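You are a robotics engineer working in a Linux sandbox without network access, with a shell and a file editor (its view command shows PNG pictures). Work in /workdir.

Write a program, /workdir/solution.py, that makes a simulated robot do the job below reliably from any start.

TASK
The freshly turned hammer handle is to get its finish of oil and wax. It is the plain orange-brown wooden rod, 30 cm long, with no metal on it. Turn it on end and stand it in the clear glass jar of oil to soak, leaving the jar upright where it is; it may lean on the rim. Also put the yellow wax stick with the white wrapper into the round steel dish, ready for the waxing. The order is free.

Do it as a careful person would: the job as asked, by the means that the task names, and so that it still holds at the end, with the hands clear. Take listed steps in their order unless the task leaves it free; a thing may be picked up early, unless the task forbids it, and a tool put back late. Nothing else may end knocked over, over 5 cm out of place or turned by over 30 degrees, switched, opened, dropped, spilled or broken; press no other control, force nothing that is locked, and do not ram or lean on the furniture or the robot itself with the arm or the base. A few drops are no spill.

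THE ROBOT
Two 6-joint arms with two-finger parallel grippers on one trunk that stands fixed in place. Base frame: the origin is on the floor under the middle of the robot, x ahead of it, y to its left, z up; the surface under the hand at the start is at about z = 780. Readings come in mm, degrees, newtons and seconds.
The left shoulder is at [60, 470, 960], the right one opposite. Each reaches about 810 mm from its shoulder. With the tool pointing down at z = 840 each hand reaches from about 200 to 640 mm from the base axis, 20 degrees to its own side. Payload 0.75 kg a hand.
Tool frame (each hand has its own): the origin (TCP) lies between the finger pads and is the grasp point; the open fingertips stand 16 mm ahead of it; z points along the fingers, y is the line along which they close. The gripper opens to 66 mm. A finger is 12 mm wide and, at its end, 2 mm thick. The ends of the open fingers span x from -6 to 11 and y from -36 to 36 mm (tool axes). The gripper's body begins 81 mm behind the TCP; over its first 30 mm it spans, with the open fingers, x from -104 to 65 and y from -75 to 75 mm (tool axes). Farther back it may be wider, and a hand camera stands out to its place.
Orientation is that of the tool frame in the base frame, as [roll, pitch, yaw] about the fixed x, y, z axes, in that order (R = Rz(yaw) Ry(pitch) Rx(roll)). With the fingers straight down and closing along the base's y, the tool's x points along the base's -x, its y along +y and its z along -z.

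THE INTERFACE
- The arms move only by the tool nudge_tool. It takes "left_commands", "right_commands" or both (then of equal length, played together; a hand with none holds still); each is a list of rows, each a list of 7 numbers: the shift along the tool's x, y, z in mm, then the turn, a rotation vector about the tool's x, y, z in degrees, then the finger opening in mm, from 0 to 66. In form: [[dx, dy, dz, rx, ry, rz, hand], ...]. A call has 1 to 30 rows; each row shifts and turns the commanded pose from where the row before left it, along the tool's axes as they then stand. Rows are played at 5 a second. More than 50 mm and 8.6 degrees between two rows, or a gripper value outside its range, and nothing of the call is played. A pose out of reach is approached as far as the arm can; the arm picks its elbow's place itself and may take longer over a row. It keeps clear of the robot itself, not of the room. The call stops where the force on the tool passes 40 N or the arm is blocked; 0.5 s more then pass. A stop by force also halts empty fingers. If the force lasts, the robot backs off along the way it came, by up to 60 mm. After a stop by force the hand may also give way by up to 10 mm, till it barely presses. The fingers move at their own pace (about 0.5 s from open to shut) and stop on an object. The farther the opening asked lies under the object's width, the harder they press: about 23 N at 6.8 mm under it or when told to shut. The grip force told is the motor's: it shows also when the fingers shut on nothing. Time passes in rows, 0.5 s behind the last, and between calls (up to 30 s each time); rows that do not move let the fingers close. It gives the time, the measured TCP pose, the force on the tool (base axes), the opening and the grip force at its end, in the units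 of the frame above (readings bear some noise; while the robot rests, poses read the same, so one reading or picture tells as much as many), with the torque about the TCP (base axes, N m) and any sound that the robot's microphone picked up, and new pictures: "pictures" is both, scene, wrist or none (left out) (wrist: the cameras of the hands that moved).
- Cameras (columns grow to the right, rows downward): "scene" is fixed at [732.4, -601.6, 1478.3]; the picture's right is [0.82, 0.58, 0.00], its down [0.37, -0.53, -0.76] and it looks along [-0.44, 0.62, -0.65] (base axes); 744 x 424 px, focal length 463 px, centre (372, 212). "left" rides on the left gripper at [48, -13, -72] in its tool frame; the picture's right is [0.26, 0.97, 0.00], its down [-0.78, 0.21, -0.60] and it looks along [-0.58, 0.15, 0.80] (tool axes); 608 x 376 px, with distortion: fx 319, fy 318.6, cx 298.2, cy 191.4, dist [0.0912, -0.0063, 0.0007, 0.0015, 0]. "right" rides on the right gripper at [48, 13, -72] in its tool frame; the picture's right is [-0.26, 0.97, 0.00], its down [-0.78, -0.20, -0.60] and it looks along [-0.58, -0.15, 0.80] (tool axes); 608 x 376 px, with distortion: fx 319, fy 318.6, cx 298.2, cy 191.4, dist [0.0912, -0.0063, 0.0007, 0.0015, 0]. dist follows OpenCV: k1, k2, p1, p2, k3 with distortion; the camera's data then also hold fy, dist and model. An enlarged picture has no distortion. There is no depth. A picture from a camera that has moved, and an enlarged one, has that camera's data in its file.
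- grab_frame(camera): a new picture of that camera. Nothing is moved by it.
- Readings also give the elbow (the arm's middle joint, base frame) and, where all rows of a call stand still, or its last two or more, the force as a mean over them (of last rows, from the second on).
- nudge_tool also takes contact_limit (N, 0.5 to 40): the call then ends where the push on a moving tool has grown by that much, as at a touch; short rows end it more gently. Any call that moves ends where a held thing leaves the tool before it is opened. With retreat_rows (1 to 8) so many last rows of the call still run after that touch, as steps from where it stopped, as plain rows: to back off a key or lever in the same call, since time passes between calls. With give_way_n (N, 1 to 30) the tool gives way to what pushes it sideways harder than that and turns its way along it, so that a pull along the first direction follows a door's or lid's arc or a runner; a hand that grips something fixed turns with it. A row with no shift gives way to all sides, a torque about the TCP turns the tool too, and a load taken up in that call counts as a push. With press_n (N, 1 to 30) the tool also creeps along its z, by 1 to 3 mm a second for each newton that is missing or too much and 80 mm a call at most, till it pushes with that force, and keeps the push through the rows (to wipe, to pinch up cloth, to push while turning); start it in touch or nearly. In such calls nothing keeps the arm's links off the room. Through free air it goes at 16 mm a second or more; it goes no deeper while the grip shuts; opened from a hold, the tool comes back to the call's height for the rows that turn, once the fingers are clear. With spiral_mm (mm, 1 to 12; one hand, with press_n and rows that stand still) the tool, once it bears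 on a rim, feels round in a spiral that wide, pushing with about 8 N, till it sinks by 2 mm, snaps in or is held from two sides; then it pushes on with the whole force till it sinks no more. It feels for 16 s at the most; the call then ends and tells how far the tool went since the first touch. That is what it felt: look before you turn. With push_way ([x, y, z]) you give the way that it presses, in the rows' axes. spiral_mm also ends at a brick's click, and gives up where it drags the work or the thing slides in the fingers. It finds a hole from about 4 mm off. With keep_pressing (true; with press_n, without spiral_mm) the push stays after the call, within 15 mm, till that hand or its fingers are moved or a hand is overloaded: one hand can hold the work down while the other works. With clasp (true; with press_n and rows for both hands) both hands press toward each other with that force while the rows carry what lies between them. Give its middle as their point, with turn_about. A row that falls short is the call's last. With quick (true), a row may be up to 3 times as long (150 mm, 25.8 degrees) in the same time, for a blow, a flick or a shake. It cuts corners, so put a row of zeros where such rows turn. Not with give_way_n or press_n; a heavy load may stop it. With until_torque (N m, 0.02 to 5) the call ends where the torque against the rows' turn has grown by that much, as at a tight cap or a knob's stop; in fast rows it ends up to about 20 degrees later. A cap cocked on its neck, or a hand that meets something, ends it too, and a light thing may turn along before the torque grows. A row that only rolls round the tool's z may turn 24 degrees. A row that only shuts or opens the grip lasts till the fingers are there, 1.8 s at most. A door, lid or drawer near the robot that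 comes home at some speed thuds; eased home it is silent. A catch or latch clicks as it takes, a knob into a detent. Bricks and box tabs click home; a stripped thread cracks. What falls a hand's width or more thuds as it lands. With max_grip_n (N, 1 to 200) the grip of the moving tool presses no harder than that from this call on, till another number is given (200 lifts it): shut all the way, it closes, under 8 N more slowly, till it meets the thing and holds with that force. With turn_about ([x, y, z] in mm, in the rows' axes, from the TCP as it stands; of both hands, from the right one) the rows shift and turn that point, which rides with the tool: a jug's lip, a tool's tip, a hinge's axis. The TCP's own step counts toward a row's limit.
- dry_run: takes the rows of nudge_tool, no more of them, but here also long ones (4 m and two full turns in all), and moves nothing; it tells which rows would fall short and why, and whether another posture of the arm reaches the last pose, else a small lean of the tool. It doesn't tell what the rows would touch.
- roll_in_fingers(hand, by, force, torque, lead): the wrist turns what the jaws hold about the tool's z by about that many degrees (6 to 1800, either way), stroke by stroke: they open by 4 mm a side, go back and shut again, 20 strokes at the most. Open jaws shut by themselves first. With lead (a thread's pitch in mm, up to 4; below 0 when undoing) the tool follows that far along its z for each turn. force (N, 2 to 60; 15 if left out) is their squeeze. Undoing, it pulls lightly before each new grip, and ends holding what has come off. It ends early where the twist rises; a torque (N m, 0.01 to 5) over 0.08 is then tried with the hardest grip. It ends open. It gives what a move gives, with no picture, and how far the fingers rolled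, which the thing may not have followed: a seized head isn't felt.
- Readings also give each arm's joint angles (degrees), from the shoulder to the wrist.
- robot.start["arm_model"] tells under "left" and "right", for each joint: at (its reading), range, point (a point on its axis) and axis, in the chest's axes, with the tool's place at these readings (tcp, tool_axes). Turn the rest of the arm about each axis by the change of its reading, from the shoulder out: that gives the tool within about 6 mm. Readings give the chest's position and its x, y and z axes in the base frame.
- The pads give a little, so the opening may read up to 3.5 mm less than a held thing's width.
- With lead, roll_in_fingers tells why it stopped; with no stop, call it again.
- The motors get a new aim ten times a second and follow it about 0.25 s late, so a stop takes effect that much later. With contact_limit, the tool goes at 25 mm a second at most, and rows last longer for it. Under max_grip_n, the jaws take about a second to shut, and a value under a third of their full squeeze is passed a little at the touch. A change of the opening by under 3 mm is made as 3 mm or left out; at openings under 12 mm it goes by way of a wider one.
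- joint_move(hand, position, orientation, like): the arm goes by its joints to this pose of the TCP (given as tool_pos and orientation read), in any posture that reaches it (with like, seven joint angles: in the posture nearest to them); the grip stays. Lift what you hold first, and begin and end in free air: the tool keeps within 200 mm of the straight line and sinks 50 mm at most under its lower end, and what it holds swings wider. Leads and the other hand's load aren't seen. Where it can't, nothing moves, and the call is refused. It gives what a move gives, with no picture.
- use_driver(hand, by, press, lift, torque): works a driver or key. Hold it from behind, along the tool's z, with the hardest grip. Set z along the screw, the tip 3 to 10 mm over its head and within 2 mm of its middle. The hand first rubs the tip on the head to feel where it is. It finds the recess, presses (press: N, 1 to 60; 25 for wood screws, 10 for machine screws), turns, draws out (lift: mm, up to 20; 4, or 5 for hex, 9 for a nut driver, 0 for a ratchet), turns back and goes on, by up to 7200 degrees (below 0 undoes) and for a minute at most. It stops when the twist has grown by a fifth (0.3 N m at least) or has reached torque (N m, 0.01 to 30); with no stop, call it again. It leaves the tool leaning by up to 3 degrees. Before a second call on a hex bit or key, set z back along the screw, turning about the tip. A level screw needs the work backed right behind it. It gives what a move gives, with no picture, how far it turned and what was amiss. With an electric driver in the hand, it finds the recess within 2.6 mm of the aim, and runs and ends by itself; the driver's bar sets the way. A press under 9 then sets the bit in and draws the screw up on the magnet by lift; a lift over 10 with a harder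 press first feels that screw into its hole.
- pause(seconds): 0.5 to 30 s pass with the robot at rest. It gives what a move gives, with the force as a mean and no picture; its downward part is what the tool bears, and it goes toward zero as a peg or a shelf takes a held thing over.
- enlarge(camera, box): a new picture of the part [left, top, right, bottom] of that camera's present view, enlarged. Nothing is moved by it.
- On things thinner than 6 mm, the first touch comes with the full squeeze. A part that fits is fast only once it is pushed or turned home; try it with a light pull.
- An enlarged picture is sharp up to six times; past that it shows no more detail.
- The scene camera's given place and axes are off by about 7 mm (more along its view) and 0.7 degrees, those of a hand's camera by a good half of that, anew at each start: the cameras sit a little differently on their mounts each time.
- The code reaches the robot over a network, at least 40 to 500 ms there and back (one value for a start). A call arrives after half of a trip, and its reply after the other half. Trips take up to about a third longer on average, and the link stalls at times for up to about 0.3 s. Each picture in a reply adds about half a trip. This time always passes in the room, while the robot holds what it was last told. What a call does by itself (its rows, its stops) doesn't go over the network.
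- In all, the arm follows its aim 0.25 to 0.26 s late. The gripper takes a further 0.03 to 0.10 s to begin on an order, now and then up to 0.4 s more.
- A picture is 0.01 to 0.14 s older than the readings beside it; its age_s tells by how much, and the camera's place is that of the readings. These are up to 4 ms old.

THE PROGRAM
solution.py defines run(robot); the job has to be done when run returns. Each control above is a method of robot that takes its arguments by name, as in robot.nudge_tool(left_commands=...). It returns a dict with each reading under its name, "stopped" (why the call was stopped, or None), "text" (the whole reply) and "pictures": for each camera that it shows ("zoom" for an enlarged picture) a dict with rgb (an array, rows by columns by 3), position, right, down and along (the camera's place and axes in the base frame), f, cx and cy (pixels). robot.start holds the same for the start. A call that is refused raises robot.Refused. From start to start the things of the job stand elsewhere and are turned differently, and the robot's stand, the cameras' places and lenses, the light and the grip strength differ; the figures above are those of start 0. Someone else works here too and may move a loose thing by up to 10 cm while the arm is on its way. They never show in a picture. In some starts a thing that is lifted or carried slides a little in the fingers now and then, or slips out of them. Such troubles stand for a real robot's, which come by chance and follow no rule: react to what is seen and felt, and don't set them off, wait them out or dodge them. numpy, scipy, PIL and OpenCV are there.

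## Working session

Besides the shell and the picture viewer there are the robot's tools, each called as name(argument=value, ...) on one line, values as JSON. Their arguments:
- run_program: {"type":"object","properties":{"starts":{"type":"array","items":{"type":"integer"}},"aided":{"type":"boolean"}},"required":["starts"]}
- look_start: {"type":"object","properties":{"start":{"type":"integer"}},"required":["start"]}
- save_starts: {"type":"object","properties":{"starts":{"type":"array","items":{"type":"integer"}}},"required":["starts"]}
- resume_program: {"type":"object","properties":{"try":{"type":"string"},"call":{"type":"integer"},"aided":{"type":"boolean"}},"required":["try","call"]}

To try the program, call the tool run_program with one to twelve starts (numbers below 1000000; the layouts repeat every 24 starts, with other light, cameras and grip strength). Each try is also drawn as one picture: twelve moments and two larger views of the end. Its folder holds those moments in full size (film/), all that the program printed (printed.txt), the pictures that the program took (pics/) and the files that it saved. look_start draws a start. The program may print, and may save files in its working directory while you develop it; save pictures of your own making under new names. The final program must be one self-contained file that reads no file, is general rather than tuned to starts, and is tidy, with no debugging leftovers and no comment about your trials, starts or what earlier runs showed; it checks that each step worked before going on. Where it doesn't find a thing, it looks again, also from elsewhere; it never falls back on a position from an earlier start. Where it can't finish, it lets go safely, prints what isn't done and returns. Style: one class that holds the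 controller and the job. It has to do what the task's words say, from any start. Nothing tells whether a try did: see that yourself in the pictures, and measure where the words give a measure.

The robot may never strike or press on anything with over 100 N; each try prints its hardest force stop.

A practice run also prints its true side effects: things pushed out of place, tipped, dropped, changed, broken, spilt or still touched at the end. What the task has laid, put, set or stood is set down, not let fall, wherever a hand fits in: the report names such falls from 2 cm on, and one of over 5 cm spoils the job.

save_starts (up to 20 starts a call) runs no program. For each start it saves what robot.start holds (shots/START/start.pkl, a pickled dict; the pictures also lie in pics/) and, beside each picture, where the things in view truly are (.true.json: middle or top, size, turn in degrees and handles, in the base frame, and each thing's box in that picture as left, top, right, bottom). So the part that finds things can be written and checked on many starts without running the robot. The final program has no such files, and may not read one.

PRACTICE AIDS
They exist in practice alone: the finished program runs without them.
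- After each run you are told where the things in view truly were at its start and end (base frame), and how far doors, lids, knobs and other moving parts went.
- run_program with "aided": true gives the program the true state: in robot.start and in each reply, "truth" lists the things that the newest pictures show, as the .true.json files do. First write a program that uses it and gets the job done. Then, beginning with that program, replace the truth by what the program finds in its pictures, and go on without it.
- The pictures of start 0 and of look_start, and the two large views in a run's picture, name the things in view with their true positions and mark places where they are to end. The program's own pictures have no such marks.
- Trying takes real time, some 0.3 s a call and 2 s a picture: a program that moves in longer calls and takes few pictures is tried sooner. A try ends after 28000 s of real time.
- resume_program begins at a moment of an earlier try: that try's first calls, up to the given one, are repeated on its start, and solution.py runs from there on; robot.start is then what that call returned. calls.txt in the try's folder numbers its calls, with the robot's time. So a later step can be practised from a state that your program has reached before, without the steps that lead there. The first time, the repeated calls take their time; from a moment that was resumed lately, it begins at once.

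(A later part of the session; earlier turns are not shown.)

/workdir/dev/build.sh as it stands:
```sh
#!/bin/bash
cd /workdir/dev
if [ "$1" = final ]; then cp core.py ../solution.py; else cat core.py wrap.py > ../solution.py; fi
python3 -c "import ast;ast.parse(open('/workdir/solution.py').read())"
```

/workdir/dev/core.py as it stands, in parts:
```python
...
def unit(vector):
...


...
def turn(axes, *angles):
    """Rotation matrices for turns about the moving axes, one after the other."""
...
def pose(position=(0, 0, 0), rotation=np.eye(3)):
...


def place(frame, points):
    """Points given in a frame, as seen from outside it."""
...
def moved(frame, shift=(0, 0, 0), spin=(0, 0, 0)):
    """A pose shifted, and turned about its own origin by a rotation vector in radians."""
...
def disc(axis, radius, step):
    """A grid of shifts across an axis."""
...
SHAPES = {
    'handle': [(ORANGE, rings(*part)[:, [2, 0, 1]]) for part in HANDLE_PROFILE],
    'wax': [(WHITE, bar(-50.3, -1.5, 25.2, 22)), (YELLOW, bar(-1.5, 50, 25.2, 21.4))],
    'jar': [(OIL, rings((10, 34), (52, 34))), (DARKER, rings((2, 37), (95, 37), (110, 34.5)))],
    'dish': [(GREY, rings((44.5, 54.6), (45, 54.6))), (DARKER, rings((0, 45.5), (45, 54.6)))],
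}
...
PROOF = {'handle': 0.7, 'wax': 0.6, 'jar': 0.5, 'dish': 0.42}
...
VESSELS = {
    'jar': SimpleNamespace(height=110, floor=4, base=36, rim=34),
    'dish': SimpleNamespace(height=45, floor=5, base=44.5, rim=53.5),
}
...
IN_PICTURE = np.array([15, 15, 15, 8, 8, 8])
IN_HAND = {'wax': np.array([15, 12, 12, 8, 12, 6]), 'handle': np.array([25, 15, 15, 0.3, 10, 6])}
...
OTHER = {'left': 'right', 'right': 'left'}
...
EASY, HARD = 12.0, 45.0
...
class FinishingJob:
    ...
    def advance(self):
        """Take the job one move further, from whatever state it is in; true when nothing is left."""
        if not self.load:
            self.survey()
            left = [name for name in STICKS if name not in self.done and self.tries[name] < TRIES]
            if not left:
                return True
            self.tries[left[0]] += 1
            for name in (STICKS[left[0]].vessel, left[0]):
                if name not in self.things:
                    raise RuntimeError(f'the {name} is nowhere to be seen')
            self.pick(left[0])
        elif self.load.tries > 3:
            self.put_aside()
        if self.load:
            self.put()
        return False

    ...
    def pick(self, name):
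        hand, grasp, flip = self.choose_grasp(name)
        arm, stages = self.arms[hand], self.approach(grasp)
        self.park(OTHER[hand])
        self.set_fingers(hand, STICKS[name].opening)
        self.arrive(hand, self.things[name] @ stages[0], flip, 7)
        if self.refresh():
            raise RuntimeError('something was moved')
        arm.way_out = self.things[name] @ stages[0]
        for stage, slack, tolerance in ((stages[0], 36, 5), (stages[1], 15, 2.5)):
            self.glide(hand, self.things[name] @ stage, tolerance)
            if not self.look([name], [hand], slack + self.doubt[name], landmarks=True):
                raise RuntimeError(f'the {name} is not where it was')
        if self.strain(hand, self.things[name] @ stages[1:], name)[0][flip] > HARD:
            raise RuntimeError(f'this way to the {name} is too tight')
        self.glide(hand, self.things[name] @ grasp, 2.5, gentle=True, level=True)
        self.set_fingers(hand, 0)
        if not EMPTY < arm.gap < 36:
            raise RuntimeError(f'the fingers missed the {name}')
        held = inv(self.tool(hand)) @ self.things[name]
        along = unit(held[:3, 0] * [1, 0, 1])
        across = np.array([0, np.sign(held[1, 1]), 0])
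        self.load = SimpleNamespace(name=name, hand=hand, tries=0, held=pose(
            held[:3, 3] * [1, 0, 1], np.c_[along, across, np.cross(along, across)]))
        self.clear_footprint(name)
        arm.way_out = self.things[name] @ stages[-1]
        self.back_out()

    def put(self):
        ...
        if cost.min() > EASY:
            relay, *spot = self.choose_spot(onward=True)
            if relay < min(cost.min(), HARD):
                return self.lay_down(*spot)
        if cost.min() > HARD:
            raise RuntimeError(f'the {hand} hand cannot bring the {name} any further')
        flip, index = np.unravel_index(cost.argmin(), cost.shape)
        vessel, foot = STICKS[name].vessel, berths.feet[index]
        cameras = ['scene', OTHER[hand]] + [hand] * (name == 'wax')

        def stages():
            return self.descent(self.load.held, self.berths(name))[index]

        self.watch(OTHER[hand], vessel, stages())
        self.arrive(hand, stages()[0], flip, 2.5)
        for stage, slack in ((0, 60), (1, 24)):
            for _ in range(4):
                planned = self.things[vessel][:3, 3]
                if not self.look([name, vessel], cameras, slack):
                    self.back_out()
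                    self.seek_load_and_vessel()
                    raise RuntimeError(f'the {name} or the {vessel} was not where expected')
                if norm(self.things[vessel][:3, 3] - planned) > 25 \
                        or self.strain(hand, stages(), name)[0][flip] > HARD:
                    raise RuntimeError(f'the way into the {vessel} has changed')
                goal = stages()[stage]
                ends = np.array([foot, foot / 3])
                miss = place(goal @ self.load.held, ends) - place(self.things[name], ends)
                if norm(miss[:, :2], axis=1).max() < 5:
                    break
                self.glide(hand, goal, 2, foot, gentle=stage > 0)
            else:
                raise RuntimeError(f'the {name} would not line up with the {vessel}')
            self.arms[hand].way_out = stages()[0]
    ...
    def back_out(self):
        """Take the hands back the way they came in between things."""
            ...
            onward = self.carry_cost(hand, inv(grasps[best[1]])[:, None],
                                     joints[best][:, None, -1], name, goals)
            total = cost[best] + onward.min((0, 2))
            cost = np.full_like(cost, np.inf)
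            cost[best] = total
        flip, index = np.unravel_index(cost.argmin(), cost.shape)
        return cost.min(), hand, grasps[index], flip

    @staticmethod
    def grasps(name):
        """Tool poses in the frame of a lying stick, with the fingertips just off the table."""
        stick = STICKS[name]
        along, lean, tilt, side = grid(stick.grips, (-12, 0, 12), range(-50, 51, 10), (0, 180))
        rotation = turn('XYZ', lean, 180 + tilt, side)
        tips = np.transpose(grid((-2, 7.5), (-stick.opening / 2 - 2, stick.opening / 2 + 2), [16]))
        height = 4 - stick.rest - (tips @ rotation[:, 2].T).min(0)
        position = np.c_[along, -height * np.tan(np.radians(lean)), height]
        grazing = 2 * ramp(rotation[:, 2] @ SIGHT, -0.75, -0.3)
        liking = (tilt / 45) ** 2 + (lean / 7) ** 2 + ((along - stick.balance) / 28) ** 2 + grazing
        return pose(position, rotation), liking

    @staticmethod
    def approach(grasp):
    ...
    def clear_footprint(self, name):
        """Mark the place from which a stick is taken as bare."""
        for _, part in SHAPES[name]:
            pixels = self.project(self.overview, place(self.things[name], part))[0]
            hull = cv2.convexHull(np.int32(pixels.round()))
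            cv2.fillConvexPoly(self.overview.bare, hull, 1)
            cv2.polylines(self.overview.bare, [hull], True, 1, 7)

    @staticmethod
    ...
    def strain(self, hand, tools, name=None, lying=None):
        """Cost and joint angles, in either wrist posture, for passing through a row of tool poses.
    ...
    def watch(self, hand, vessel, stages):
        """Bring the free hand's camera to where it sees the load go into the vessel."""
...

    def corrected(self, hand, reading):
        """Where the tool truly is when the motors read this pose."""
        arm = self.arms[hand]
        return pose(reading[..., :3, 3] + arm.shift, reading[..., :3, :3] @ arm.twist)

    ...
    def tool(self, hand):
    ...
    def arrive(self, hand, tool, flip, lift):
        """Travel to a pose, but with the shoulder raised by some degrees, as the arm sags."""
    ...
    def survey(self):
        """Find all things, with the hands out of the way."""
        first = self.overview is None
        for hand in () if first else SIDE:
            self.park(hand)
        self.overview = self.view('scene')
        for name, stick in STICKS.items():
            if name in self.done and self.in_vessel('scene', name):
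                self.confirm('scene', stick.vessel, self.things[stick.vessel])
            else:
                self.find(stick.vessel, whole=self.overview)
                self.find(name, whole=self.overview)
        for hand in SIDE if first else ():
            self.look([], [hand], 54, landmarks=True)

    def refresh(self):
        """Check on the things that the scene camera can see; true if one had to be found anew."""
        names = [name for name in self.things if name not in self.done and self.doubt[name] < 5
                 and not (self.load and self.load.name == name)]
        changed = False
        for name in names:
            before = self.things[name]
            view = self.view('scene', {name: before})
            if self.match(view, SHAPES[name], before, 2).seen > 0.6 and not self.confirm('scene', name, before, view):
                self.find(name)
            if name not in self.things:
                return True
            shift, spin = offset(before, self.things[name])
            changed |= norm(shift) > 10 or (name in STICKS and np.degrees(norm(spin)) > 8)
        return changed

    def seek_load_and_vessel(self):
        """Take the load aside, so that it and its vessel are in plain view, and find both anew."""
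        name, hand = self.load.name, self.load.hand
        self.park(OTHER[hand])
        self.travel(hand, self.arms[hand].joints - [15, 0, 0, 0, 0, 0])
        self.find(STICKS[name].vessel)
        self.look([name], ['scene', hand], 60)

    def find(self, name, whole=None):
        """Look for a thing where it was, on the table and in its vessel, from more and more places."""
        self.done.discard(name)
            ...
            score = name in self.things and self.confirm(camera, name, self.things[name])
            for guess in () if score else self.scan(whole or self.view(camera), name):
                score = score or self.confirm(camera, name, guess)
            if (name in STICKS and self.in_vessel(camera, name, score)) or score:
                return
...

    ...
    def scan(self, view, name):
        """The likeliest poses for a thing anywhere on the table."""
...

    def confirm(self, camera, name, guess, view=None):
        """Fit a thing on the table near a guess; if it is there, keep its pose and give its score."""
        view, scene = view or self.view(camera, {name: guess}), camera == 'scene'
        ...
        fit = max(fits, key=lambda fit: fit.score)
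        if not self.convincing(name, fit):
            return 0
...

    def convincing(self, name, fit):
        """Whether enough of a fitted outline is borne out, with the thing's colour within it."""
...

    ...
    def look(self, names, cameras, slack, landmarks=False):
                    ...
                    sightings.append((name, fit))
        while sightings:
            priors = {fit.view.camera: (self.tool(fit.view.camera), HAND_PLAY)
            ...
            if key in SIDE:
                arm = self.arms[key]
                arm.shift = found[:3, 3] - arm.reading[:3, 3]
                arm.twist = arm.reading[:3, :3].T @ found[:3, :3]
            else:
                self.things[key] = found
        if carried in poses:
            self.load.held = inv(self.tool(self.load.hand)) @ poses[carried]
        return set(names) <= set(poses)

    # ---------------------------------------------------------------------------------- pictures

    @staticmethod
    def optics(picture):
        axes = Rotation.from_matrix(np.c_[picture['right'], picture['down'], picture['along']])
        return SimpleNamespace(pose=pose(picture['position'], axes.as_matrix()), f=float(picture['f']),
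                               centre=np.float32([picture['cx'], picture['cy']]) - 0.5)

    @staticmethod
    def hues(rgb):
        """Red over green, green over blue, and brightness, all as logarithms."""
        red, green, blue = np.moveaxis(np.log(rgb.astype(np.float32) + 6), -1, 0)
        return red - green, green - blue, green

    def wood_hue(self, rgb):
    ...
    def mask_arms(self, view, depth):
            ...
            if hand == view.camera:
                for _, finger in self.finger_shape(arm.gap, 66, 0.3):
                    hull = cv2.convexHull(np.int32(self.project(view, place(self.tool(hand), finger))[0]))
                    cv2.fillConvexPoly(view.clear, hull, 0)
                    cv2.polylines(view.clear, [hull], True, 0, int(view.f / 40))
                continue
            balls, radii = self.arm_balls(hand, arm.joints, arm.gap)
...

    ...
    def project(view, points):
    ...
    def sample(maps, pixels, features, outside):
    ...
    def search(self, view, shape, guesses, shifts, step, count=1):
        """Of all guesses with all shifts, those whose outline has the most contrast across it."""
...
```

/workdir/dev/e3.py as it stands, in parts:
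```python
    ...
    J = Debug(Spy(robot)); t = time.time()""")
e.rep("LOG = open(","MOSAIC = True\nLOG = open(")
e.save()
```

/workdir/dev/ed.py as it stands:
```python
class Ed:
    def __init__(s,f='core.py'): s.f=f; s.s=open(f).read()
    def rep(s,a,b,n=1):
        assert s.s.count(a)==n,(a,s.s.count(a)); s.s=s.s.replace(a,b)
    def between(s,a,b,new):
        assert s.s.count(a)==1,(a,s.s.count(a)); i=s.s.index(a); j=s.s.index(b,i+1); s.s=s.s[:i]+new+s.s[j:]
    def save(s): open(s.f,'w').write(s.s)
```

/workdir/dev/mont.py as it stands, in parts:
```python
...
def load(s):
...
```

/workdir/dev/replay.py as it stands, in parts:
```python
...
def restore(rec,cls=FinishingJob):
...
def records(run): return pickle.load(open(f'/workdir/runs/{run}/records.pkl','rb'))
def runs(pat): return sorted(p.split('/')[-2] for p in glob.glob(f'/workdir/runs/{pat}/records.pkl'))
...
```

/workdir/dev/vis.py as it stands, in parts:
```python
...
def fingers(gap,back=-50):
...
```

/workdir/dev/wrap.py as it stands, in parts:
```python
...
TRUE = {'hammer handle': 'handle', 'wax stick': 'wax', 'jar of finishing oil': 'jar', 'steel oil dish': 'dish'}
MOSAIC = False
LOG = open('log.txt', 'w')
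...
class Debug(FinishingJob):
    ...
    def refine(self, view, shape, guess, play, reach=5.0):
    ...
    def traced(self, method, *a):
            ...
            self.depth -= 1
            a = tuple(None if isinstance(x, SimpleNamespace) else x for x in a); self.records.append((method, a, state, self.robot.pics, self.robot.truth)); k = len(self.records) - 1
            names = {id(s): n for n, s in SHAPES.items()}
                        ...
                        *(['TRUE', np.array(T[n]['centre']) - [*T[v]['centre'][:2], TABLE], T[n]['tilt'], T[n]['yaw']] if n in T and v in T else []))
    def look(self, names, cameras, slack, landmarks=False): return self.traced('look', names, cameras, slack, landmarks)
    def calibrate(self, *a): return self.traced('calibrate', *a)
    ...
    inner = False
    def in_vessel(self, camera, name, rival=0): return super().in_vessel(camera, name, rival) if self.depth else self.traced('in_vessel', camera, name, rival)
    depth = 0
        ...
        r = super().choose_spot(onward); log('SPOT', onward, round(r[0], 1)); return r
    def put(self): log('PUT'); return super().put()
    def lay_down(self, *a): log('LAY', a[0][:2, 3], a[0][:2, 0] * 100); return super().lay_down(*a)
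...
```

```bash
cd /workdir/dev; cat > e6.py <<'EOF'
from ed import Ed
e = Ed()
# find: best of the guesses
e.rep("""            for guess in () if score else self.scan(whole or self.view(camera), name):
                score = score or self.confirm(camera, name, guess)
""", """            plain = PROOF[name] + 0.15
            for guess in self.scan(whole or self.view(camera), name) if score < plain else ():
                if score < plain:
                    score = max(score, self.confirm(camera, name, guess, rival=score))
""")
e.rep("""    def confirm(self, camera, name, guess, view=None):
        \"\"\"Fit a thing on the table near a guess; if it is there, keep its pose and give its score.\"\"\"""",
"""    def confirm(self, camera, name, guess, view=None, rival=0):
        \"\"\"Fit a thing on the table near a guess; if it is there, keep its pose and give its score.\"\"\"""")
e.rep("if not self.convincing(name, fit):", "if fit.score < max(PROOF[name], rival) or fit.seen < 0.4 or not self.filled(name, fit):")
e.between("    def convincing(self", "    def in_vessel(self", '''    def filled(self, name, fit):
        """Whether a fitted outline has the thing's colour within it."""
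        colour, part = SHAPES[name][0]
        inner = [part.mean(0) + share * (part - part.mean(0)) for share in (0.3, 0.55, 0.8)]
        pixels = self.project(fit.view, place(fit.pose, np.vstack(inner)))[0]
        pixels = pixels[self.sample(fit.view.clear[..., None], pixels, 0, 0) > 0]
        return self.sample(fit.view.maps, pixels, colour, 0).sum() >= 0.42 * len(pixels)

''')
# look
e.between("    def look(self, names", "        while sightings:", '''    def look(self, wanted, cameras, landmarks=0):
        """Fit the hands' true poses and the load's to new pictures; true if all wanted is seen.

        Each wanted thing comes with the distance within which it is sought. The other things on
        the table are sought within the landmarks' distance, and used where they are plainly seen.
        """
        slacks = {name: landmarks for name in self.things if landmarks and name not in self.done}
        carried = self.load.name if self.load else None
        framed = {name: self.things[name] for name in wanted}
        sightings = []
        for view in [self.view(camera, framed if camera == 'scene' else None) for camera in cameras]:
            if self.load and carried not in wanted:
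                view = self.past_load(view, self.things[carried])
            for name, slack in {**wanted, **slacks, **wanted}.items():
                fit = self.spot(view, name, slack)
                if fit.seen > 0.25 and fit.score > (0.48 if name in wanted else 0.65) \\
                        and (name == carried or self.filled(name, fit)):
                    sightings.append((name, fit))
                if name == carried:
                    view = self.past_load(view, fit.pose)
''')
e.rep("""        if carried in poses:
            self.load.held = inv(self.tool(self.load.hand)) @ poses[carried]
        return set(names) <= set(poses)
""", '''        if carried in poses:
            hand = self.load.hand
            self.load.held = self.centred(inv(self.tool(hand)) @ poses[carried])
            self.correct(hand, poses[carried] @ inv(self.load.held))
        return set(wanted) <= set(poses)

    def spot(self, view, name, slack):
        """The best fit of a thing in one picture, near where it is expected."""
        guesses, play = [self.things[name]], IN_PICTURE
        sight = unit(guesses[0][:3, 3] - view.pose[:3, 3])
        if self.load and self.load.name == name:
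            slipped = pose(rotation=turn('Y', np.linspace(-0.5, 0.5, 11) * slack))
            guesses, play = self.tool(self.load.hand) @ slipped @ self.load.held, IN_HAND[name]
        guesses = [moved(guess, spin=sight * np.radians(angle))
                   for guess in guesses for angle in np.linspace(-1, 1, 7) * min(9, slack / 4)]
        guess = self.search(view, SHAPES[name], guesses, disc(sight, slack, 3.0), 3.0)[0]
        return self.refine(view, SHAPES[name], guess, play)
''')
e.rep("""                arm = self.arms[key]
                arm.shift = found[:3, 3] - arm.reading[:3, 3]
                arm.twist = arm.reading[:3, :3].T @ found[:3, :3]
""", """                self.correct(key, found)
""")
e.rep("""    def corrected(self, hand, reading):""", '''    def correct(self, hand, tool):
        """Take note of where the tool truly is at the present reading."""
        arm = self.arms[hand]
        arm.shift = tool[:3, 3] - arm.reading[:3, 3]
        arm.twist = arm.reading[:3, :3].T @ tool[:3, :3]

    def corrected(self, hand, reading):''')
e.rep("""        held = inv(self.tool(hand)) @ self.things[name]
        along = unit(held[:3, 0] * [1, 0, 1])
        across = np.array([0, np.sign(held[1, 1]), 0])
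        self.load = SimpleNamespace(name=name, hand=hand, tries=0, held=pose(
            held[:3, 3] * [1, 0, 1], np.c_[along, across, np.cross(along, across)]))
""", """        held = self.centred(inv(self.tool(hand)) @ self.things[name])
        self.load = SimpleNamespace(name=name, hand=hand, held=held, tries=0)
""")
e.rep("""    def put(self):""", '''    @staticmethod
    def centred(held):
        """The nearest pose of a stick that lies flat between the fingers."""
        along, across = unit(held[:3, 0] * [1, 0, 1]), np.array([0, np.sign(held[1, 1]), 0])
        return pose(held[:3, 3] * [1, 0, 1], np.c_[along, across, np.cross(along, across)])

    def put(self):''')
e.rep("if not self.look([name], [hand], slack + self.doubt[name], landmarks=True):", "if not self.look({name: slack + self.doubt[name]}, [hand], landmarks=slack):")
e.rep("""        self.watch(OTHER[hand], vessel, stages())
        self.arrive(hand, stages()[0], flip, 2.5)
        for stage, slack in ((0, 60), (1, 24)):
            for _ in range(4):
                planned = self.things[vessel][:3, 3]
                if not self.look([name, vessel], cameras, slack):
                    self.back_out()
                    self.seek_load_and_vessel()
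                    raise RuntimeError(f'the {name} or the {vessel} was not where expected')
                if norm(self.things[vessel][:3, 3] - planned) > 25 \\
                        or self.strain(hand, stages(), name)[0][flip] > HARD:
                    raise RuntimeError(f'the way into the {vessel} has changed')
""", """        def check(wanted, cameras):
            if not self.look(wanted, cameras):
                self.back_out()
                self.seek_load_and_vessel()
                raise RuntimeError(f'the {" or the ".join(wanted)} was not where expected')
            if norm(self.things[vessel][:3, 3] - planned) > 25 \\
                    or self.strain(hand, stages(), name)[0][flip] > HARD:
                raise RuntimeError(f'the way into the {vessel} has changed')

        self.watch(OTHER[hand], vessel, stages())
        check({vessel: 54}, ['scene', OTHER[hand]])
        self.arrive(hand, stages()[0], flip, 2.5)
        for stage, slack in ((0, 60), (1, 24)):
            for _ in range(4):
                check({name: slack, vessel: 18}, ['scene', OTHER[hand]] + [hand] * (name == 'wax'))
""")
e.rep("""        cameras = ['scene', OTHER[hand]] + [hand] * (name == 'wax')
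""", """        planned = self.things[vessel][:3, 3]
""")
e.rep("self.look([], [hand], 54, landmarks=True)", "self.look({}, [hand], landmarks=54)")
e.rep("self.look([name], ['scene', hand], 60)", "self.look({name: 60}, ['scene', hand])")
e.rep("""            view = self.view('scene', {name: before})
            if self.match""", """            view = self.view('scene', {name: before})
            if self.load:
                view = self.past_load(view, self.things[self.load.name])
            if self.match""")
# painting
e.rep("""        for _, part in SHAPES[name]:
            pixels = self.project(self.overview, place(self.things[name], part))[0]
            hull = cv2.convexHull(np.int32(pixels.round()))
            cv2.fillConvexPoly(self.overview.bare, hull, 1)
            cv2.polylines(self.overview.bare, [hull], True, 1, 7)
""", """        self.paint(self.overview.bare, 1, self.overview, SHAPES[name], self.things[name], 7)
""")
e.rep("""                for _, finger in self.finger_shape(arm.gap, 66, 0.3):
                    hull = cv2.convexHull(np.int32(self.project(view, place(self.tool(hand), finger))[0]))
                    cv2.fillConvexPoly(view.clear, hull, 0)
                    cv2.polylines(view.clear, [hull], True, 0, int(view.f / 40))
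""", """                fingers = self.finger_shape(arm.gap, 66, 0.3)
                self.paint(view.clear, 0, view, fingers, self.tool(hand), view.f / 40)
""")
e.rep("""    @staticmethod
    def finger_shape(""", '''    def past_load(self, view, load):
        """The same view without the load, and with a wider margin round all that hides it."""
        view = SimpleNamespace(**{**vars(view), 'clear': view.clear.copy()})
        depth = self.project(view, load[:3, 3])[1]
        if depth > 30:
            self.paint(view.clear, 0, view, SHAPES[self.load.name], load, 1)
        width = 2 * int(5 * view.f / max(depth, 300)) + 1
        view.clear = cv2.erode(view.clear, np.ones((width, width)))
        return view

    def paint(self, image, value, view, shape, thing, border):
        for _, part in shape:
            hull = cv2.convexHull(np.int32(self.project(view, place(thing, part))[0].round()))
            cv2.fillConvexPoly(image, hull, value)
            cv2.polylines(image, [hull], True, value, int(border))

    @staticmethod
    def finger_shape(''')
e.rep("""                if name not in self.things:
                    raise RuntimeError(f'the {name} is nowhere to be seen')
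            self.pick""", """                if name not in self.things:
                    self.tries[left[0]] += 2
                    raise RuntimeError(f'the {name} is nowhere to be seen')
            self.pick""")
e.save()
w = Ed('wrap.py')
w.rep("def look(self, names, cameras, slack, landmarks=False): return self.traced('look', names, cameras, slack, landmarks)", "def look(self, wanted, cameras, landmarks=0): return self.traced('look', wanted, cameras, landmarks)")
w.save()
EOF
python3 e6.py
cat > rl.py <<'EOF'
# replay the looks of earlier runs with the present code and compare the outcome
from replay import *
from multiprocessing import Pool
class D(FinishingJob):
    def spot(s,view,name,slack):
        f=super().spot(view,name,slack); colour,part=SHAPES[name][0]
        inner=[part.mean(0)+k*(part-part.mean(0)) for k in (.3,.55,.8)]
        px=s.project(view,place(f.pose,np.vstack(inner)))[0]; px=px[s.sample(view.clear[...,None],px,0,0)>0]
        s.L.append((view.camera,name,f.score,f.seen,s.sample(view.maps,px,colour,0).mean() if len(px) else 1)); return f
def one(r):
    R=records(r); out=[]
    for k,rec in enumerate(R[:-1]):
        if rec[0]!='look': continue
        J=restore(rec,D); J.L=[]; a=rec[1]
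        if isinstance(a[0],list):
            wanted={n:(18 if n in VESSELS and len(a[0])==2 else a[2]) for n in a[0]}; a=(wanted,a[1],a[2]*a[3])
        ok=J.look(*a); T=rec[4]; e=np.nan
        if J.load and all(n in T for n in a[0]) and len(a[0])==2:
            n,v=a[0]; e=norm((J.things[n][:3,3]-J.things[v][:3,3]-np.array(T[n]['centre'])+T[v]['centre'])[:2])
        out.append((r,k,a[0],ok,J.L,e,J.load and J.load.name))
    return out
if __name__=='__main__':
    with Pool(2) as p: O=sum(p.map(one,sum((runs(x) for x in sys.argv[1:]),[])),[])
    pickle.dump(O,open('rl.pkl','wb'))
    F=lambda L:' '.join(f'{c[0]}:{n[0]} {s:.2f}/{se:.2f}/{f:.2f}' for c,n,s,se,f in L)
    for r,k,w,ok,L,e,c in O:
        if (w and not ok) or e>6 or any(n in w and n!=c and s>.6 and se>.25 and f<.5 for _,n,s,se,f in L): print(r[4:],k,ok,f'{e:.0f}',F([l for l in L if l[1] in w]))
    print(len(O),'err',np.nanpercentile([o[5] for o in O],[50,90,100]))
EOF
time OMP_NUM_THREADS=1 python3 rl.py '011*' '012_start8*' 2>&1 | tail -50
```

```text
start21 22 True 7 s:h 0.99/0.77/0.92 s:j 0.81/0.98/0.63 l:h 0.74/0.38/1.00 l:j 0.69/1.00/0.69
start21 26 True 9 s:h 0.96/0.83/0.89 s:j 0.76/0.87/0.60 l:h 0.87/0.60/0.95 l:j 0.67/0.90/0.70
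start33 14 True 7 s:w 0.75/0.71/0.80 s:d 0.80/0.67/0.99 l:w 0.55/0.69/0.48 l:d 0.95/0.70/0.71 r:w 0.62/0.49/0.99 r:d 0.70/0.31/0.89
start33 32 True 28 s:h 0.90/0.78/0.86 s:j 0.76/0.84/0.71 r:h 0.91/0.64/1.00 r:j 0.77/0.92/0.83
start37 24 True 29 s:h 1.00/0.82/0.89 s:j 0.81/0.54/0.81 l:h 0.96/0.58/0.96 l:j 0.84/0.89/0.62
start43 22 True 6 s:w 0.46/0.34/1.00 s:d 0.85/0.53/1.00 r:w 0.71/0.77/0.99 r:d 0.79/0.90/0.80 l:w 0.88/0.42/1.00 l:d 0.31/0.19/0.96
start61 25 True 32 s:h 0.94/0.85/0.92 s:j 0.78/0.88/0.63 l:h 0.77/0.56/1.00 l:j 0.62/0.94/0.58
start71 22 True 7 s:h 0.98/0.59/1.00 s:j 0.76/0.71/0.70 l:h 0.93/0.55/1.00 l:j 0.74/1.00/0.83
start71 26 True 28 s:h 0.93/0.58/0.96 s:j 0.73/0.65/0.74 l:h 0.94/0.61/0.87 l:j 0.74/0.94/0.83
start80 27 True nan s:h 0.93/0.46/0.80 s:j 0.78/0.53/0.33 l:h 0.84/0.59/1.00 l:j 0.76/0.94/0.77
start84 21 True nan s:w 0.19/0.11/0.53 s:d 0.53/0.26/0.98 r:w 0.55/0.45/1.00 r:d 0.72/0.72/0.49 l:w 0.79/0.38/1.00 l:d 0.74/0.35/0.81
start89 32 True nan s:h 0.84/0.89/0.88 s:j 0.72/0.59/0.48 l:h 0.95/0.63/1.00 l:j 0.64/0.89/0.58
start89 33 True nan s:h 0.84/0.85/0.87 s:j 0.75/0.54/0.34 l:h 0.95/0.65/1.00 l:j 0.63/0.88/0.61
288 err [ 2.08  6.5  31.62]
real	4m11.673s
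user	8m3.553s
sys	0m2.347s
```

```bash
cd /workdir/dev; cat > t17.py <<'EOF'
from rl import *
for r,k in (('011_start61',25),('011_start37',24),('011_start71',26)):
    rec=records(r)[k]; J=restore(rec,D); J.L=[]; a=rec[1]; T=rec[4]
    print(J.things['handle'][:3,3],J.things['jar'][:3,3])
    J.look({'handle':24,'jar':18},a[1]); print(J.things['handle'][:3,3],J.things['jar'][:3,3],T['handle']['centre'],T['jar']['centre'],J.arms['left'].shift)
EOF
OMP_NUM_THREADS=1 python3 t17.py; grep -A1 "^\[2[46]\]" ../runs/011_start37/log.txt ../runs/011_start71/log.txt | cut -c1-200;  grep TRUE ../runs/011_start37/log.txt ../runs/011_start71/log.txt | cut -c1-200
```

```text
[ 630.4   -23.18 1029.57] [632.95 -23.61 780.28]
[ 629.87  -23.32 1028.79] [634.04 -20.72 780.65] [650.0, -43.0, 931.0] [630.0, -20.0, 835.0] [-4.06  4.4   5.93]
[ 631.8   -16.24 1027.46] [634.71 -15.79 780.94]
[ 631.68  -14.33 1028.68] [634.85 -15.36 781.12] [598.0, -16.0, 928.0] [630.0, -22.0, 835.0] [-3.48  4.    0.02]
[ 602.63   23.3  1026.27] [602.93  23.6  780.36]
[ 603.59   26.24 1027.04] [602.91  23.65 780.56] [629.0, 34.0, 932.0] [604.0, 17.0, 835.0] [-6.42  8.87 -1.25]
../runs/011_start37/log.txt:[24] #96 look(['handle', 'jar'], ['scene', 'left'], 24, False) -> True: s:h 1.00/0.82 s:j 0.86/0.67 l:h 0.96/0.58 l:j 0.90/1.00
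../runs/011_start37/log.txt-      bias l [-3.3  3.7 -0.1] [ 1.  -1.8  2.3] r [ 6.6  5.6 -2.3] [ 0.1  1.4 -6.8]
--
../runs/011_start37/log.txt:[26] #113 in_vessel('scene', 'handle') -> True: s:h 0.94/0.90 s:h 0.70/0.89
../runs/011_start37/log.txt-END 154.4 calls 114 real 446 cpu 23
--
../runs/011_start71/log.txt:[24] #87 look(['handle', 'jar'], ['scene', 'left'], 24, False) -> True: s:h 0.91/0.58 s:j 0.81/0.60 l:h 0.94/0.62 l:j 0.87/1.00
../runs/011_start71/log.txt-      bias l [-7.7 16.1  4.2] [-5.8 -1.1  2.3] r [-0.1 12.  -0.6] [ 1.5  0.3 -4.3]
--
../runs/011_start71/log.txt:[26] #98 look(['handle', 'jar'], ['scene', 'left'], 24, False) -> True: s:h 0.93/0.58 s:j 0.82/0.80 l:h 0.94/0.61 l:j 0.85/1.00
../runs/011_start71/log.txt-      bias l [-8.6  9.  -1. ] [-2.6 -2.2  2.7] r [-0.1 12.  -0.6] [ 1.5  0.3 -4.3]
../runs/011_start37/log.txt:      held [17.8  3.8 -3.4] axis [-91.8   3.6  39.4] rel [ -2.1  14.6 124.5] dir [14.  81.2 56.6] TRUE [ -2.  16. 123.] 35 79.0
../runs/011_start37/log.txt:      held [17.6  2.5 -3.9] axis [-91.7   4.4  39.6] rel [  3.7   7.1 104.3] dir [21.2 80.6 55.3] TRUE [  3.   8. 103.] 34 74.0
../runs/011_start37/log.txt:      held [20.4  5.2 -7.2] axis [-90.6   2.1  42.2] rel [-0.1  8.5 65.7] dir [20.5 78.9 57.9] TRUE [-1.  9. 64.] 36 74.0
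../runs/011_start37/log.txt:      held [-8.8 -2.2  2.6] axis [-99.9  -3.2  -0.4] rel [ -4.5  -3.6 304.8] dir [ -1.    5.1 -99.9] TRUE [ -4.   0. 307.] 2 30.0
../runs/011_start37/log.txt:      held [-9.8 -1.6  2.1] axis [-99.9  -3.2  -0.4] rel [ -0.9   1.5 280.2] dir [  -0.5   -1.6 -100. ] TRUE [  0.   6. 283.] 2 31.0
../runs/011_start37/log.txt:      held [-8.6 -3.3  2.4] axis [-99.9  -3.2   0. ] rel [ -3.3   1.2 247.5] dir [   1.8    0.8 -100. ] TRUE [ -2.   5. 250.] 1 32.0
../runs/011_start71/log.txt:      held [-11.5   0.2  12.3] axis [-97.6  -0.5 -21.7] rel [ -9.2   1.7 105.2] dir [ 20.5 -70.2 -68.2] TRUE [ -8.   2. 104.] 44 -76.0
../runs/011_start71/log.txt:      held [-11.4   0.4  12.2] axis [-97.6  -0.7 -21.6] rel [  1.1   0.6 105.7] dir [ 17.5 -68.9 -70.3] TRUE [  2.   1. 105.] 45 -77.0
../runs/011_start71/log.txt:      held [-13.1  -0.5  14.3] axis [-97.1  -0.5 -23.9] rel [ 0.3  1.7 67.4] dir [ 16.8 -71.7 -67.6] TRUE [ 0.  2. 65.] 43 -77.0
../runs/011_start71/log.txt:      held [-30.7  -8.5 -15.6] axis [-98.6  -4.7 -16. ] rel [-20.1  -1.7 298.4] dir [ -1.1   6.7 -99.8] TRUE [-18.   8. 302.] 2 45.0
../runs/011_start71/log.txt:      held [-30.3  -8.3 -15.8] axis [-98.7  -4.7 -15.6] rel [  0.1  -0.7 284.7] dir [   0.9   -0.5 -100. ] TRUE [  2.   9. 287.] 3 45.0
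../runs/011_start71/log.txt:      held [-29.7 -17.5  -3.7] axis [-98.9  -8.3 -12.4] rel [ -8.   -5.2 248.2] dir [  2.    4.1 -99.9] TRUE [ -1.  11. 248.] 3 45.0
../runs/011_start71/log.txt:      held [-31. -10. -14.] axis [-98.7  -4.7 -15.6] rel [  6.1   7.  245.6] dir [ -0.8  -4.5 -99.9] TRUE [  8.  15. 248.] 6 45.0
../runs/011_start71/log.txt:      held [-31.3  -9.9 -14.8] axis [-98.7  -5.  -15.6] rel [ -0.6  -0.7 245.3] dir [   0.3    0.5 -100. ] TRUE [  1.   8. 249.] 3 45.0
```

```bash
cd /workdir/dev; python3 - <<'EOF'
from ed import Ed
e = Ed()
e.rep("""        slacks = {name: landmarks for name in self.things if landmarks and name not in self.done}
""", """        others = [name for name in self.things if landmarks and name not in (*wanted, *self.done)]
""")
e.rep("""            for name, slack in {**wanted, **slacks, **wanted}.items():
                fit = self.spot(view, name, slack)
""", """            for name in (*wanted, *others):
                fit = self.spot(view, name, wanted.get(name, landmarks))
""")
e.save()
w = Ed('wrap.py')
w.rep("self.robot.pics, self.robot.truth))", "list(self.robot.pics), dict(self.robot.truth)))")
w.rep("MOSAIC = False", "MOSAIC = True")
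w.save()
EOF
./build.sh
```

```text
(no output)
```

run_program(starts=[89,90,209,265,224,233,92,93,94,95,96,97])

```text
start 89: the program ran to its end; ended at 193 s after 133 calls; force stops 0; side effects: none; picture: runs/018_start89/film.png
truly, at the start (base frame, mm): hammer handle middle [393.0, -170.0, 796.0], turned 0.0 degrees; jar of finishing oil middle [622.0, 52.0, 835.0], turned 178.0 degrees; wax stick middle [519.0, -89.0, 791.0], turned 167.0 degrees; steel oil dish middle [412.0, 168.0, 803.0], turned 94.0 degrees; centre punch middle [517.0, -228.0, 786.0], turned -86.0 degrees; caliper leg middle [596.0, -211.0, 784.0], turned to 0.0 degrees (shut 0.0, open 45.0)
truly, at the end (base frame, mm): hammer handle middle [623.0, 43.0, 934.0], turned 50.0 degrees; jar of finishing oil middle [622.0, 52.0, 835.0], turned 178.0 degrees; wax stick middle [417.0, 170.0, 816.0], turned -132.0 degrees; steel oil dish middle [412.0, 168.0, 803.0], turned 94.0 degrees; coarse sanding block middle [530.0, -440.0, 795.0], turned -94.0 degrees; centre punch middle [517.0, -228.0, 786.0], turned -86.0 degrees
truly, parts that move: caliper leg turns from 0 (shut) to 45 (open) degrees: 0 at the start, 0 to 0 on the way, 0 at the end; banjo lock lever turns from 0 (shut) to 50 (open) degrees: -0 at the start, -0 to -0 on the way, -0 at the end; tool rest lock lever turns from 0 (shut) to 90 (open) degrees: 0 at the start, 0 to 0 on the way, 0 at the end
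Done: the wax is in the dish.
Done: the handle is in the jar.

start 90: the program ran to its end; ended at 249 s after 176 calls; force stops 0; side effects: none; picture: runs/018_start90/film.png
truly, at the start (base frame, mm): hammer handle middle [393.0, -120.0, 796.0], turned 0.0 degrees; jar of finishing oil middle [584.0, 78.0, 835.0], turned 26.0 degrees; wax stick middle [506.0, -69.0, 791.0], turned 29.0 degrees; steel oil dish middle [457.0, 219.0, 803.0], turned 103.0 degrees; centre punch middle [517.0, -178.0, 786.0], turned -86.0 degrees
truly, at the end (base frame, mm): hammer handle middle [584.0, 75.0, 934.0], turned 59.0 degrees; jar of finishing oil middle [584.0, 78.0, 835.0], turned 26.0 degrees; wax stick middle [468.0, 229.0, 818.0], turned 45.0 degrees; steel oil dish middle [457.0, 219.0, 803.0], turned 103.0 degrees; coarse sanding block middle [530.0, -390.0, 795.0], turned -94.0 degrees
truly, parts that move: caliper leg turns from 0 (shut) to 45 (open) degrees: 0 at the start, 0 to 0 on the way, 0 at the end; banjo lock lever turns from 0 (shut) to 50 (open) degrees: -0 at the start, -0 to -0 on the way, -0 at the end
Done: the wax is in the dish.
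Done: the handle is in the jar.

start 209: the program ran to its end; ended at 136 s after 128 calls; force stops 0; side effects: none; picture: runs/018_start209/film.png
truly, at the start (base frame, mm): hammer handle middle [393.0, -170.0, 796.0], turned 0.0 degrees; jar of finishing oil middle [622.0, 52.0, 835.0], turned 178.0 degrees; wax stick middle [519.0, -89.0, 791.0], turned 167.0 degrees; steel oil dish middle [412.0, 168.0, 803.0], turned 94.0 degrees; centre punch middle [517.0, -228.0, 786.0], turned -86.0 degrees
truly, at the end (base frame, mm): hammer handle middle [622.0, 48.0, 934.0], turned 61.0 degrees; jar of finishing oil middle [622.0, 52.0, 835.0], turned 178.0 degrees; wax stick middle [417.0, 171.0, 816.0], turned -135.0 degrees; steel oil dish middle [412.0, 168.0, 803.0], turned 94.0 degrees; coarse sanding block middle [530.0, -440.0, 795.0], turned -94.0 degrees; centre punch middle [517.0, -228.0, 786.0], turned -86.0 degrees
truly, parts that move: caliper leg turns from 0 (shut) to 45 (open) degrees: 0 at the start, 0 to 0 on the way, 0 at the end; banjo lock lever turns from 0 (shut) to 50 (open) degrees: -0 at the start, -0 to -0 on the way, -0 at the end; left bench drawer slides from 0 (shut) to 340 (open) mm: 0 at the start, 0 to 0 on the way, 0 at the end; tool rest lock lever turns from 0 (shut) to 90 (open) degrees: 0 at the start, 0 to 0 on the way, 0 at the end; tool rest turns from -25 (shut) to 25 (open) degrees: 0 at the start, 0 to 0 on the way, 0 at the end; tool rest post slides from -24 (shut) to 25 (open) mm: -0 at the start, -0 to -0 on the way, -0 at the end
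Done: the wax is in the dish.
Done: the handle is in the jar.

start 265: the program ran to its end; ended at 155 s after 125 calls; force stops 0; side effects: none; picture: runs/018_start265/film.png
truly, at the start (base frame, mm): hammer handle middle [393.0, -220.0, 796.0], turned 0.0 degrees; jar of finishing oil middle [568.0, -36.0, 835.0], turned 113.0 degrees; wax stick middle [489.0, -180.0, 791.0], turned -15.0 degrees; steel oil dish middle [431.0, 149.0, 803.0], turned -83.0 degrees; centre punch middle [517.0, -278.0, 786.0], turned -86.0 degrees; caliper leg middle [596.0, -261.0, 784.0], turned to 0.0 degrees (shut 0.0, open 45.0); outside calipers middle [645.0, -286.0, 781.0], turned -90.0 degrees; coarse sanding block middle [530.0, -490.0, 795.0], turned -94.0 degrees
truly, at the end (base frame, mm): hammer handle middle [568.0, -34.0, 934.0], turned 32.0 degrees; jar of finishing oil middle [568.0, -36.0, 835.0], turned 113.0 degrees; wax stick middle [430.0, 155.0, 816.0], turned 74.0 degrees; steel oil dish middle [431.0, 149.0, 803.0], turned -83.0 degrees; coarse sanding block middle [530.0, -490.0, 795.0], turned -94.0 degrees; centre punch middle [517.0, -278.0, 786.0], turned -86.0 degrees
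truly, parts that move: caliper leg turns from 0 (shut) to 45 (open) degrees: 0 at the start, 0 to 0 on the way, 0 at the end; tool rest lock lever turns from 0 (shut) to 90 (open) degrees: 0 at the start, 0 to 0 on the way, 0 at the end; banjo lock lever turns from 0 (shut) to 50 (open) degrees: -0 at the start, -0 to -0 on the way, -0 at the end
Done: the wax is in the dish.
Done: the handle is in the jar.

start 224: the program ran to its end; ended at 130 s after 140 calls; force stops 0; side effects: none; picture: runs/018_start224/film.png
truly, at the start (base frame, mm): hammer handle middle [393.0, -220.0, 796.0], turned 0.0 degrees; jar of finishing oil middle [574.0, 76.0, 835.0], turned 132.0 degrees; wax stick middle [581.0, -108.0, 791.0], turned -27.0 degrees; steel oil dish middle [301.0, 169.0, 803.0], turned -1.0 degrees; centre punch middle [517.0, -278.0, 786.0], turned -86.0 degrees; caliper leg middle [596.0, -262.0, 784.0], turned to 0.0 degrees (shut 0.0, open 45.0)
truly, at the end (base frame, mm): hammer handle middle [571.0, 72.0, 934.0], turned 47.0 degrees; jar of finishing oil middle [574.0, 76.0, 835.0], turned 132.0 degrees; wax stick middle [304.0, 173.0, 816.0], turned -93.0 degrees; steel oil dish middle [301.0, 168.0, 803.0], turned -1.0 degrees; coarse sanding block middle [530.0, -490.0, 795.0], turned -94.0 degrees; centre punch middle [517.0, -278.0, 786.0], turned -86.0 degrees
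truly, parts that move: caliper leg turns from 0 (shut) to 45 (open) degrees: 0 at the start, 0 to 0 on the way, 0 at the end; banjo lock lever turns from 0 (shut) to 50 (open) degrees: -0 at the start, -0 to -0 on the way, -0 at the end; left bench drawer slides from 0 (shut) to 340 (open) mm: 0 at the start, 0 to 0 on the way, 0 at the end; tool rest lock lever turns from 0 (shut) to 90 (open) degrees: 0 at the start, 0 to 0 on the way, 0 at the end
Done: the wax is in the dish.
Done: the handle is in the jar.

start 233: the program ran to its end; ended at 195 s after 171 calls; force stops 0; side effects: none; picture: runs/018_start233/film.png
truly, at the start (base frame, mm): hammer handle middle [393.0, -170.0, 796.0], turned 0.0 degrees; jar of finishing oil middle [622.0, 52.0, 835.0], turned 178.0 degrees; wax stick middle [519.0, -89.0, 791.0], turned 167.0 degrees; steel oil dish middle [412.0, 168.0, 803.0], turned 94.0 degrees; centre punch middle [517.0, -228.0, 786.0], turned -86.0 degrees; caliper leg middle [596.0, -211.0, 784.0], turned to 0.0 degrees (shut 0.0, open 45.0); outside calipers middle [645.0, -236.0, 781.0], turned -90.0 degrees; coarse sanding block middle [530.0, -440.0, 795.0], turned -94.0 degrees
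truly, at the end (base frame, mm): hammer handle middle [626.0, 26.0, 933.0], turned 63.0 degrees; jar of finishing oil middle [622.0, 52.0, 835.0], turned 178.0 degrees; wax stick middle [416.0, 178.0, 817.0], turned -130.0 degrees; steel oil dish middle [412.0, 168.0, 803.0], turned 94.0 degrees; coarse sanding block middle [530.0, -440.0, 795.0], turned -94.0 degrees; centre punch middle [517.0, -228.0, 786.0], turned -86.0 degrees
truly, parts that move: caliper leg turns from 0 (shut) to 45 (open) degrees: 0 at the start, 0 to 0 on the way, 0 at the end; tool rest lock lever turns from 0 (shut) to 90 (open) degrees: 0 at the start, 0 to 0 on the way, 0 at the end; banjo lock lever turns from 0 (shut) to 50 (open) degrees: -0 at the start, -0 to -0 on the way, -0 at the end; tool rest post slides from -24 (shut) to 25 (open) mm: -0 at the start, -0 to -0 on the way, -0 at the end; tool rest turns from -25 (shut) to 25 (open) degrees: 0 at the start, 0 to 0 on the way, 0 at the end
Done: the wax is in the dish.
Done: the handle is in the jar.

start 92: the program ran to its end; ended at 267 s after 174 calls; force stops 0; side effects: none; picture: runs/018_start92/film.png
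truly, at the start (base frame, mm): hammer handle middle [393.0, -120.0, 796.0], turned 0.0 degrees; jar of finishing oil middle [593.0, 148.0, 835.0], turned -46.0 degrees; wax stick middle [573.0, -20.0, 791.0], turned 66.0 degrees; steel oil dish middle [366.0, 170.0, 803.0], turned 110.0 degrees; centre punch middle [517.0, -178.0, 786.0], turned -86.0 degrees
truly, at the end (base frame, mm): hammer handle middle [566.0, 158.0, 931.0], turned -14.0 degrees; jar of finishing oil middle [593.0, 148.0, 835.0], turned -46.0 degrees; wax stick middle [365.0, 178.0, 817.0], turned 62.0 degrees; steel oil dish middle [366.0, 170.0, 803.0], turned 110.0 degrees; coarse sanding block middle [530.0, -390.0, 795.0], turned -94.0 degrees; centre punch middle [517.0, -178.0, 786.0], turned -86.0 degrees; slipstone middle [550.0, -530.0, 786.0], turned -10.0 degrees
truly, parts that move: caliper leg turns from 0 (shut) to 45 (open) degrees: 0 at the start, 0 to 0 on the way, 0 at the end
Done: the wax is in the dish.
Done: the handle is in the jar.

start 93: the program ran to its end; ended at 182 s after 168 calls; force stops 0; side effects: none; picture: runs/018_start93/film.png
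truly, at the start (base frame, mm): hammer handle middle [393.0, -170.0, 796.0], turned 0.0 degrees; jar of finishing oil middle [615.0, 16.0, 835.0], turned -159.0 degrees; wax stick middle [517.0, -11.0, 791.0], turned -118.0 degrees; steel oil dish middle [333.0, 189.0, 803.0], turned -2.0 degrees; centre punch middle [517.0, -228.0, 786.0], turned -86.0 degrees; caliper leg middle [596.0, -212.0, 784.0], turned to 0.0 degrees (shut 0.0, open 45.0)
truly, at the end (base frame, mm): hammer handle middle [615.0, 12.0, 934.0], turned 44.0 degrees; jar of finishing oil middle [615.0, 16.0, 835.0], turned -159.0 degrees; wax stick middle [334.0, 197.0, 817.0], turned -104.0 degrees; steel oil dish middle [333.0, 189.0, 803.0], turned -2.0 degrees; coarse sanding block middle [530.0, -440.0, 795.0], turned -94.0 degrees; centre punch middle [517.0, -228.0, 786.0], turned -86.0 degrees
truly, parts that move: caliper leg turns from 0 (shut) to 45 (open) degrees: 0 at the start, 0 to 0 on the way, 0 at the end; left bench drawer slides from 0 (shut) to 340 (open) mm: 0 at the start, 0 to 0 on the way, 0 at the end; right bench drawer slides from 0 (shut) to 340 (open) mm: 0 at the start, 0 to 0 on the way, 0 at the end; banjo lock lever turns from 0 (shut) to 50 (open) degrees: -0 at the start, -0 to -0 on the way, -0 at the end; tool rest lock lever turns from 0 (shut) to 90 (open) degrees: 0 at the start, 0 to 0 on the way, 0 at the end; tool rest turns from -25 (shut) to 25 (open) degrees: 0 at the start, 0 to 0 on the way, 0 at the end; tool rest post slides from -24 (shut) to 25 (open) mm: -0 at the start, -0 to -0 on the way, -0 at the end
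Done: the wax is in the dish.
Done: the handle is in the jar.

start 94: the program ran to its end; ended at 146 s after 127 calls; force stops 0; side effects: none; picture: runs/018_start94/film.png
truly, at the start (base frame, mm): hammer handle middle [393.0, -220.0, 796.0], turned 0.0 degrees; jar of finishing oil middle [498.0, 91.0, 835.0], turned -80.0 degrees; wax stick middle [525.0, -147.0, 791.0], turned -171.0 degrees; steel oil dish middle [356.0, 60.0, 803.0], turned -129.0 degrees; centre punch middle [517.0, -278.0, 786.0], turned -86.0 degrees; caliper leg middle [596.0, -261.0, 784.0], turned to 0.0 degrees (shut 0.0, open 45.0)
truly, at the end (base frame, mm): hammer handle middle [500.0, 83.0, 934.0], turned 44.0 degrees; jar of finishing oil middle [498.0, 91.0, 835.0], turned -80.0 degrees; wax stick middle [360.0, 66.0, 817.0], turned 75.0 degrees; steel oil dish middle [356.0, 60.0, 803.0], turned -129.0 degrees; centre punch middle [517.0, -278.0, 786.0], turned -86.0 degrees; coarse sanding block middle [530.0, -490.0, 795.0], turned -94.0 degrees
truly, parts that move: caliper leg turns from 0 (shut) to 45 (open) degrees: 0 at the start, 0 to 0 on the way, 0 at the end; left bench drawer slides from 0 (shut) to 340 (open) mm: 0 at the start, 0 to 0 on the way, 0 at the end; banjo lock lever turns from 0 (shut) to 50 (open) degrees: -0 at the start, -0 to -0 on the way, -0 at the end
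Done: the wax is in the dish.
Done: the handle is in the jar.

start 95: the program ran to its end; ended at 126 s after 125 calls; force stops 0; side effects: none; picture: runs/018_start95/film.png
truly, at the start (base frame, mm): hammer handle middle [393.0, -220.0, 796.0], turned 0.0 degrees; jar of finishing oil middle [604.0, 17.0, 835.0], turned -55.0 degrees; wax stick middle [519.0, -95.0, 791.0], turned -35.0 degrees; steel oil dish middle [298.0, 174.0, 803.0], turned 31.0 degrees; centre punch middle [517.0, -278.0, 786.0], turned -86.0 degrees; caliper leg middle [596.0, -261.0, 784.0], turned to 0.0 degrees (shut 0.0, open 45.0)
truly, at the end (base frame, mm): hammer handle middle [601.0, 17.0, 934.0], turned 37.0 degrees; jar of finishing oil middle [604.0, 17.0, 835.0], turned -55.0 degrees; wax stick middle [287.0, 170.0, 816.0], turned -84.0 degrees; steel oil dish middle [291.0, 164.0, 803.0], turned 36.0 degrees; coarse sanding block middle [530.0, -490.0, 795.0], turned -94.0 degrees; centre punch middle [517.0, -278.0, 786.0], turned -86.0 degrees
truly, parts that move: caliper leg turns from 0 (shut) to 45 (open) degrees: 0 at the start, 0 to 0 on the way, 0 at the end; tool rest lock lever turns from 0 (shut) to 90 (open) degrees: 0 at the start, 0 to 0 on the way, 0 at the end; banjo lock lever turns from 0 (shut) to 50 (open) degrees: -0 at the start, -0 to -0 on the way, -0 at the end
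Done: the wax is in the dish.
Done: the handle is in the jar.

start 96: the program ran to its end; ended at 190 s after 176 calls; force stops 0; side effects: none; picture: runs/018_start96/film.png
truly, at the start (base frame, mm): hammer handle middle [393.0, -220.0, 796.0], turned 0.0 degrees; jar of finishing oil middle [532.0, 104.0, 835.0], turned 59.0 degrees; wax stick middle [580.0, -40.0, 791.0], turned 70.0 degrees; steel oil dish middle [297.0, 132.0, 803.0], turned -40.0 degrees; centre punch middle [517.0, -278.0, 786.0], turned -86.0 degrees
truly, at the end (base frame, mm): hammer handle middle [529.0, 101.0, 934.0], turned 76.0 degrees; jar of finishing oil middle [532.0, 104.0, 835.0], turned 59.0 degrees; wax stick middle [288.0, 129.0, 817.0], turned 15.0 degrees; steel oil dish middle [297.0, 132.0, 803.0], turned -40.0 degrees; coarse sanding block middle [530.0, -490.0, 795.0], turned -94.0 degrees; centre punch middle [517.0, -278.0, 786.0], turned -86.0 degrees
truly, parts that move: caliper leg turns from 0 (shut) to 45 (open) degrees: 0 at the start, 0 to 0 on the way, 0 at the end
Done: the wax is in the dish.
Done: the handle is in the jar.

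start 97: the program ran to its end; ended at 121 s after 125 calls; force stops 0; side effects: none; picture: runs/018_start97/film.png
truly, at the start (base frame, mm): hammer handle middle [393.0, -220.0, 796.0], turned 0.0 degrees; jar of finishing oil middle [568.0, -36.0, 835.0], turned 113.0 degrees; wax stick middle [489.0, -180.0, 791.0], turned -16.0 degrees; steel oil dish middle [431.0, 149.0, 803.0], turned -83.0 degrees; centre punch middle [517.0, -278.0, 786.0], turned -86.0 degrees; caliper leg middle [596.0, -262.0, 784.0], turned to 0.0 degrees (shut 0.0, open 45.0)
truly, at the end (base frame, mm): hammer handle middle [568.0, -37.0, 934.0], turned 35.0 degrees; jar of finishing oil middle [568.0, -36.0, 835.0], turned 113.0 degrees; wax stick middle [427.0, 155.0, 816.0], turned 79.0 degrees; steel oil dish middle [429.0, 148.0, 803.0], turned -81.0 degrees; centre punch middle [517.0, -278.0, 786.0], turned -86.0 degrees; coarse sanding block middle [530.0, -490.0, 795.0], turned -94.0 degrees
truly, parts that move: caliper leg turns from 0 (shut) to 45 (open) degrees: 0 at the start, 0 to 0 on the way, 0 at the end; banjo lock lever turns from 0 (shut) to 50 (open) degrees: -0 at the start, -0 to -0 on the way, -0 at the end
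Done: the wax is in the dish.
Done: the handle is in the jar.
```

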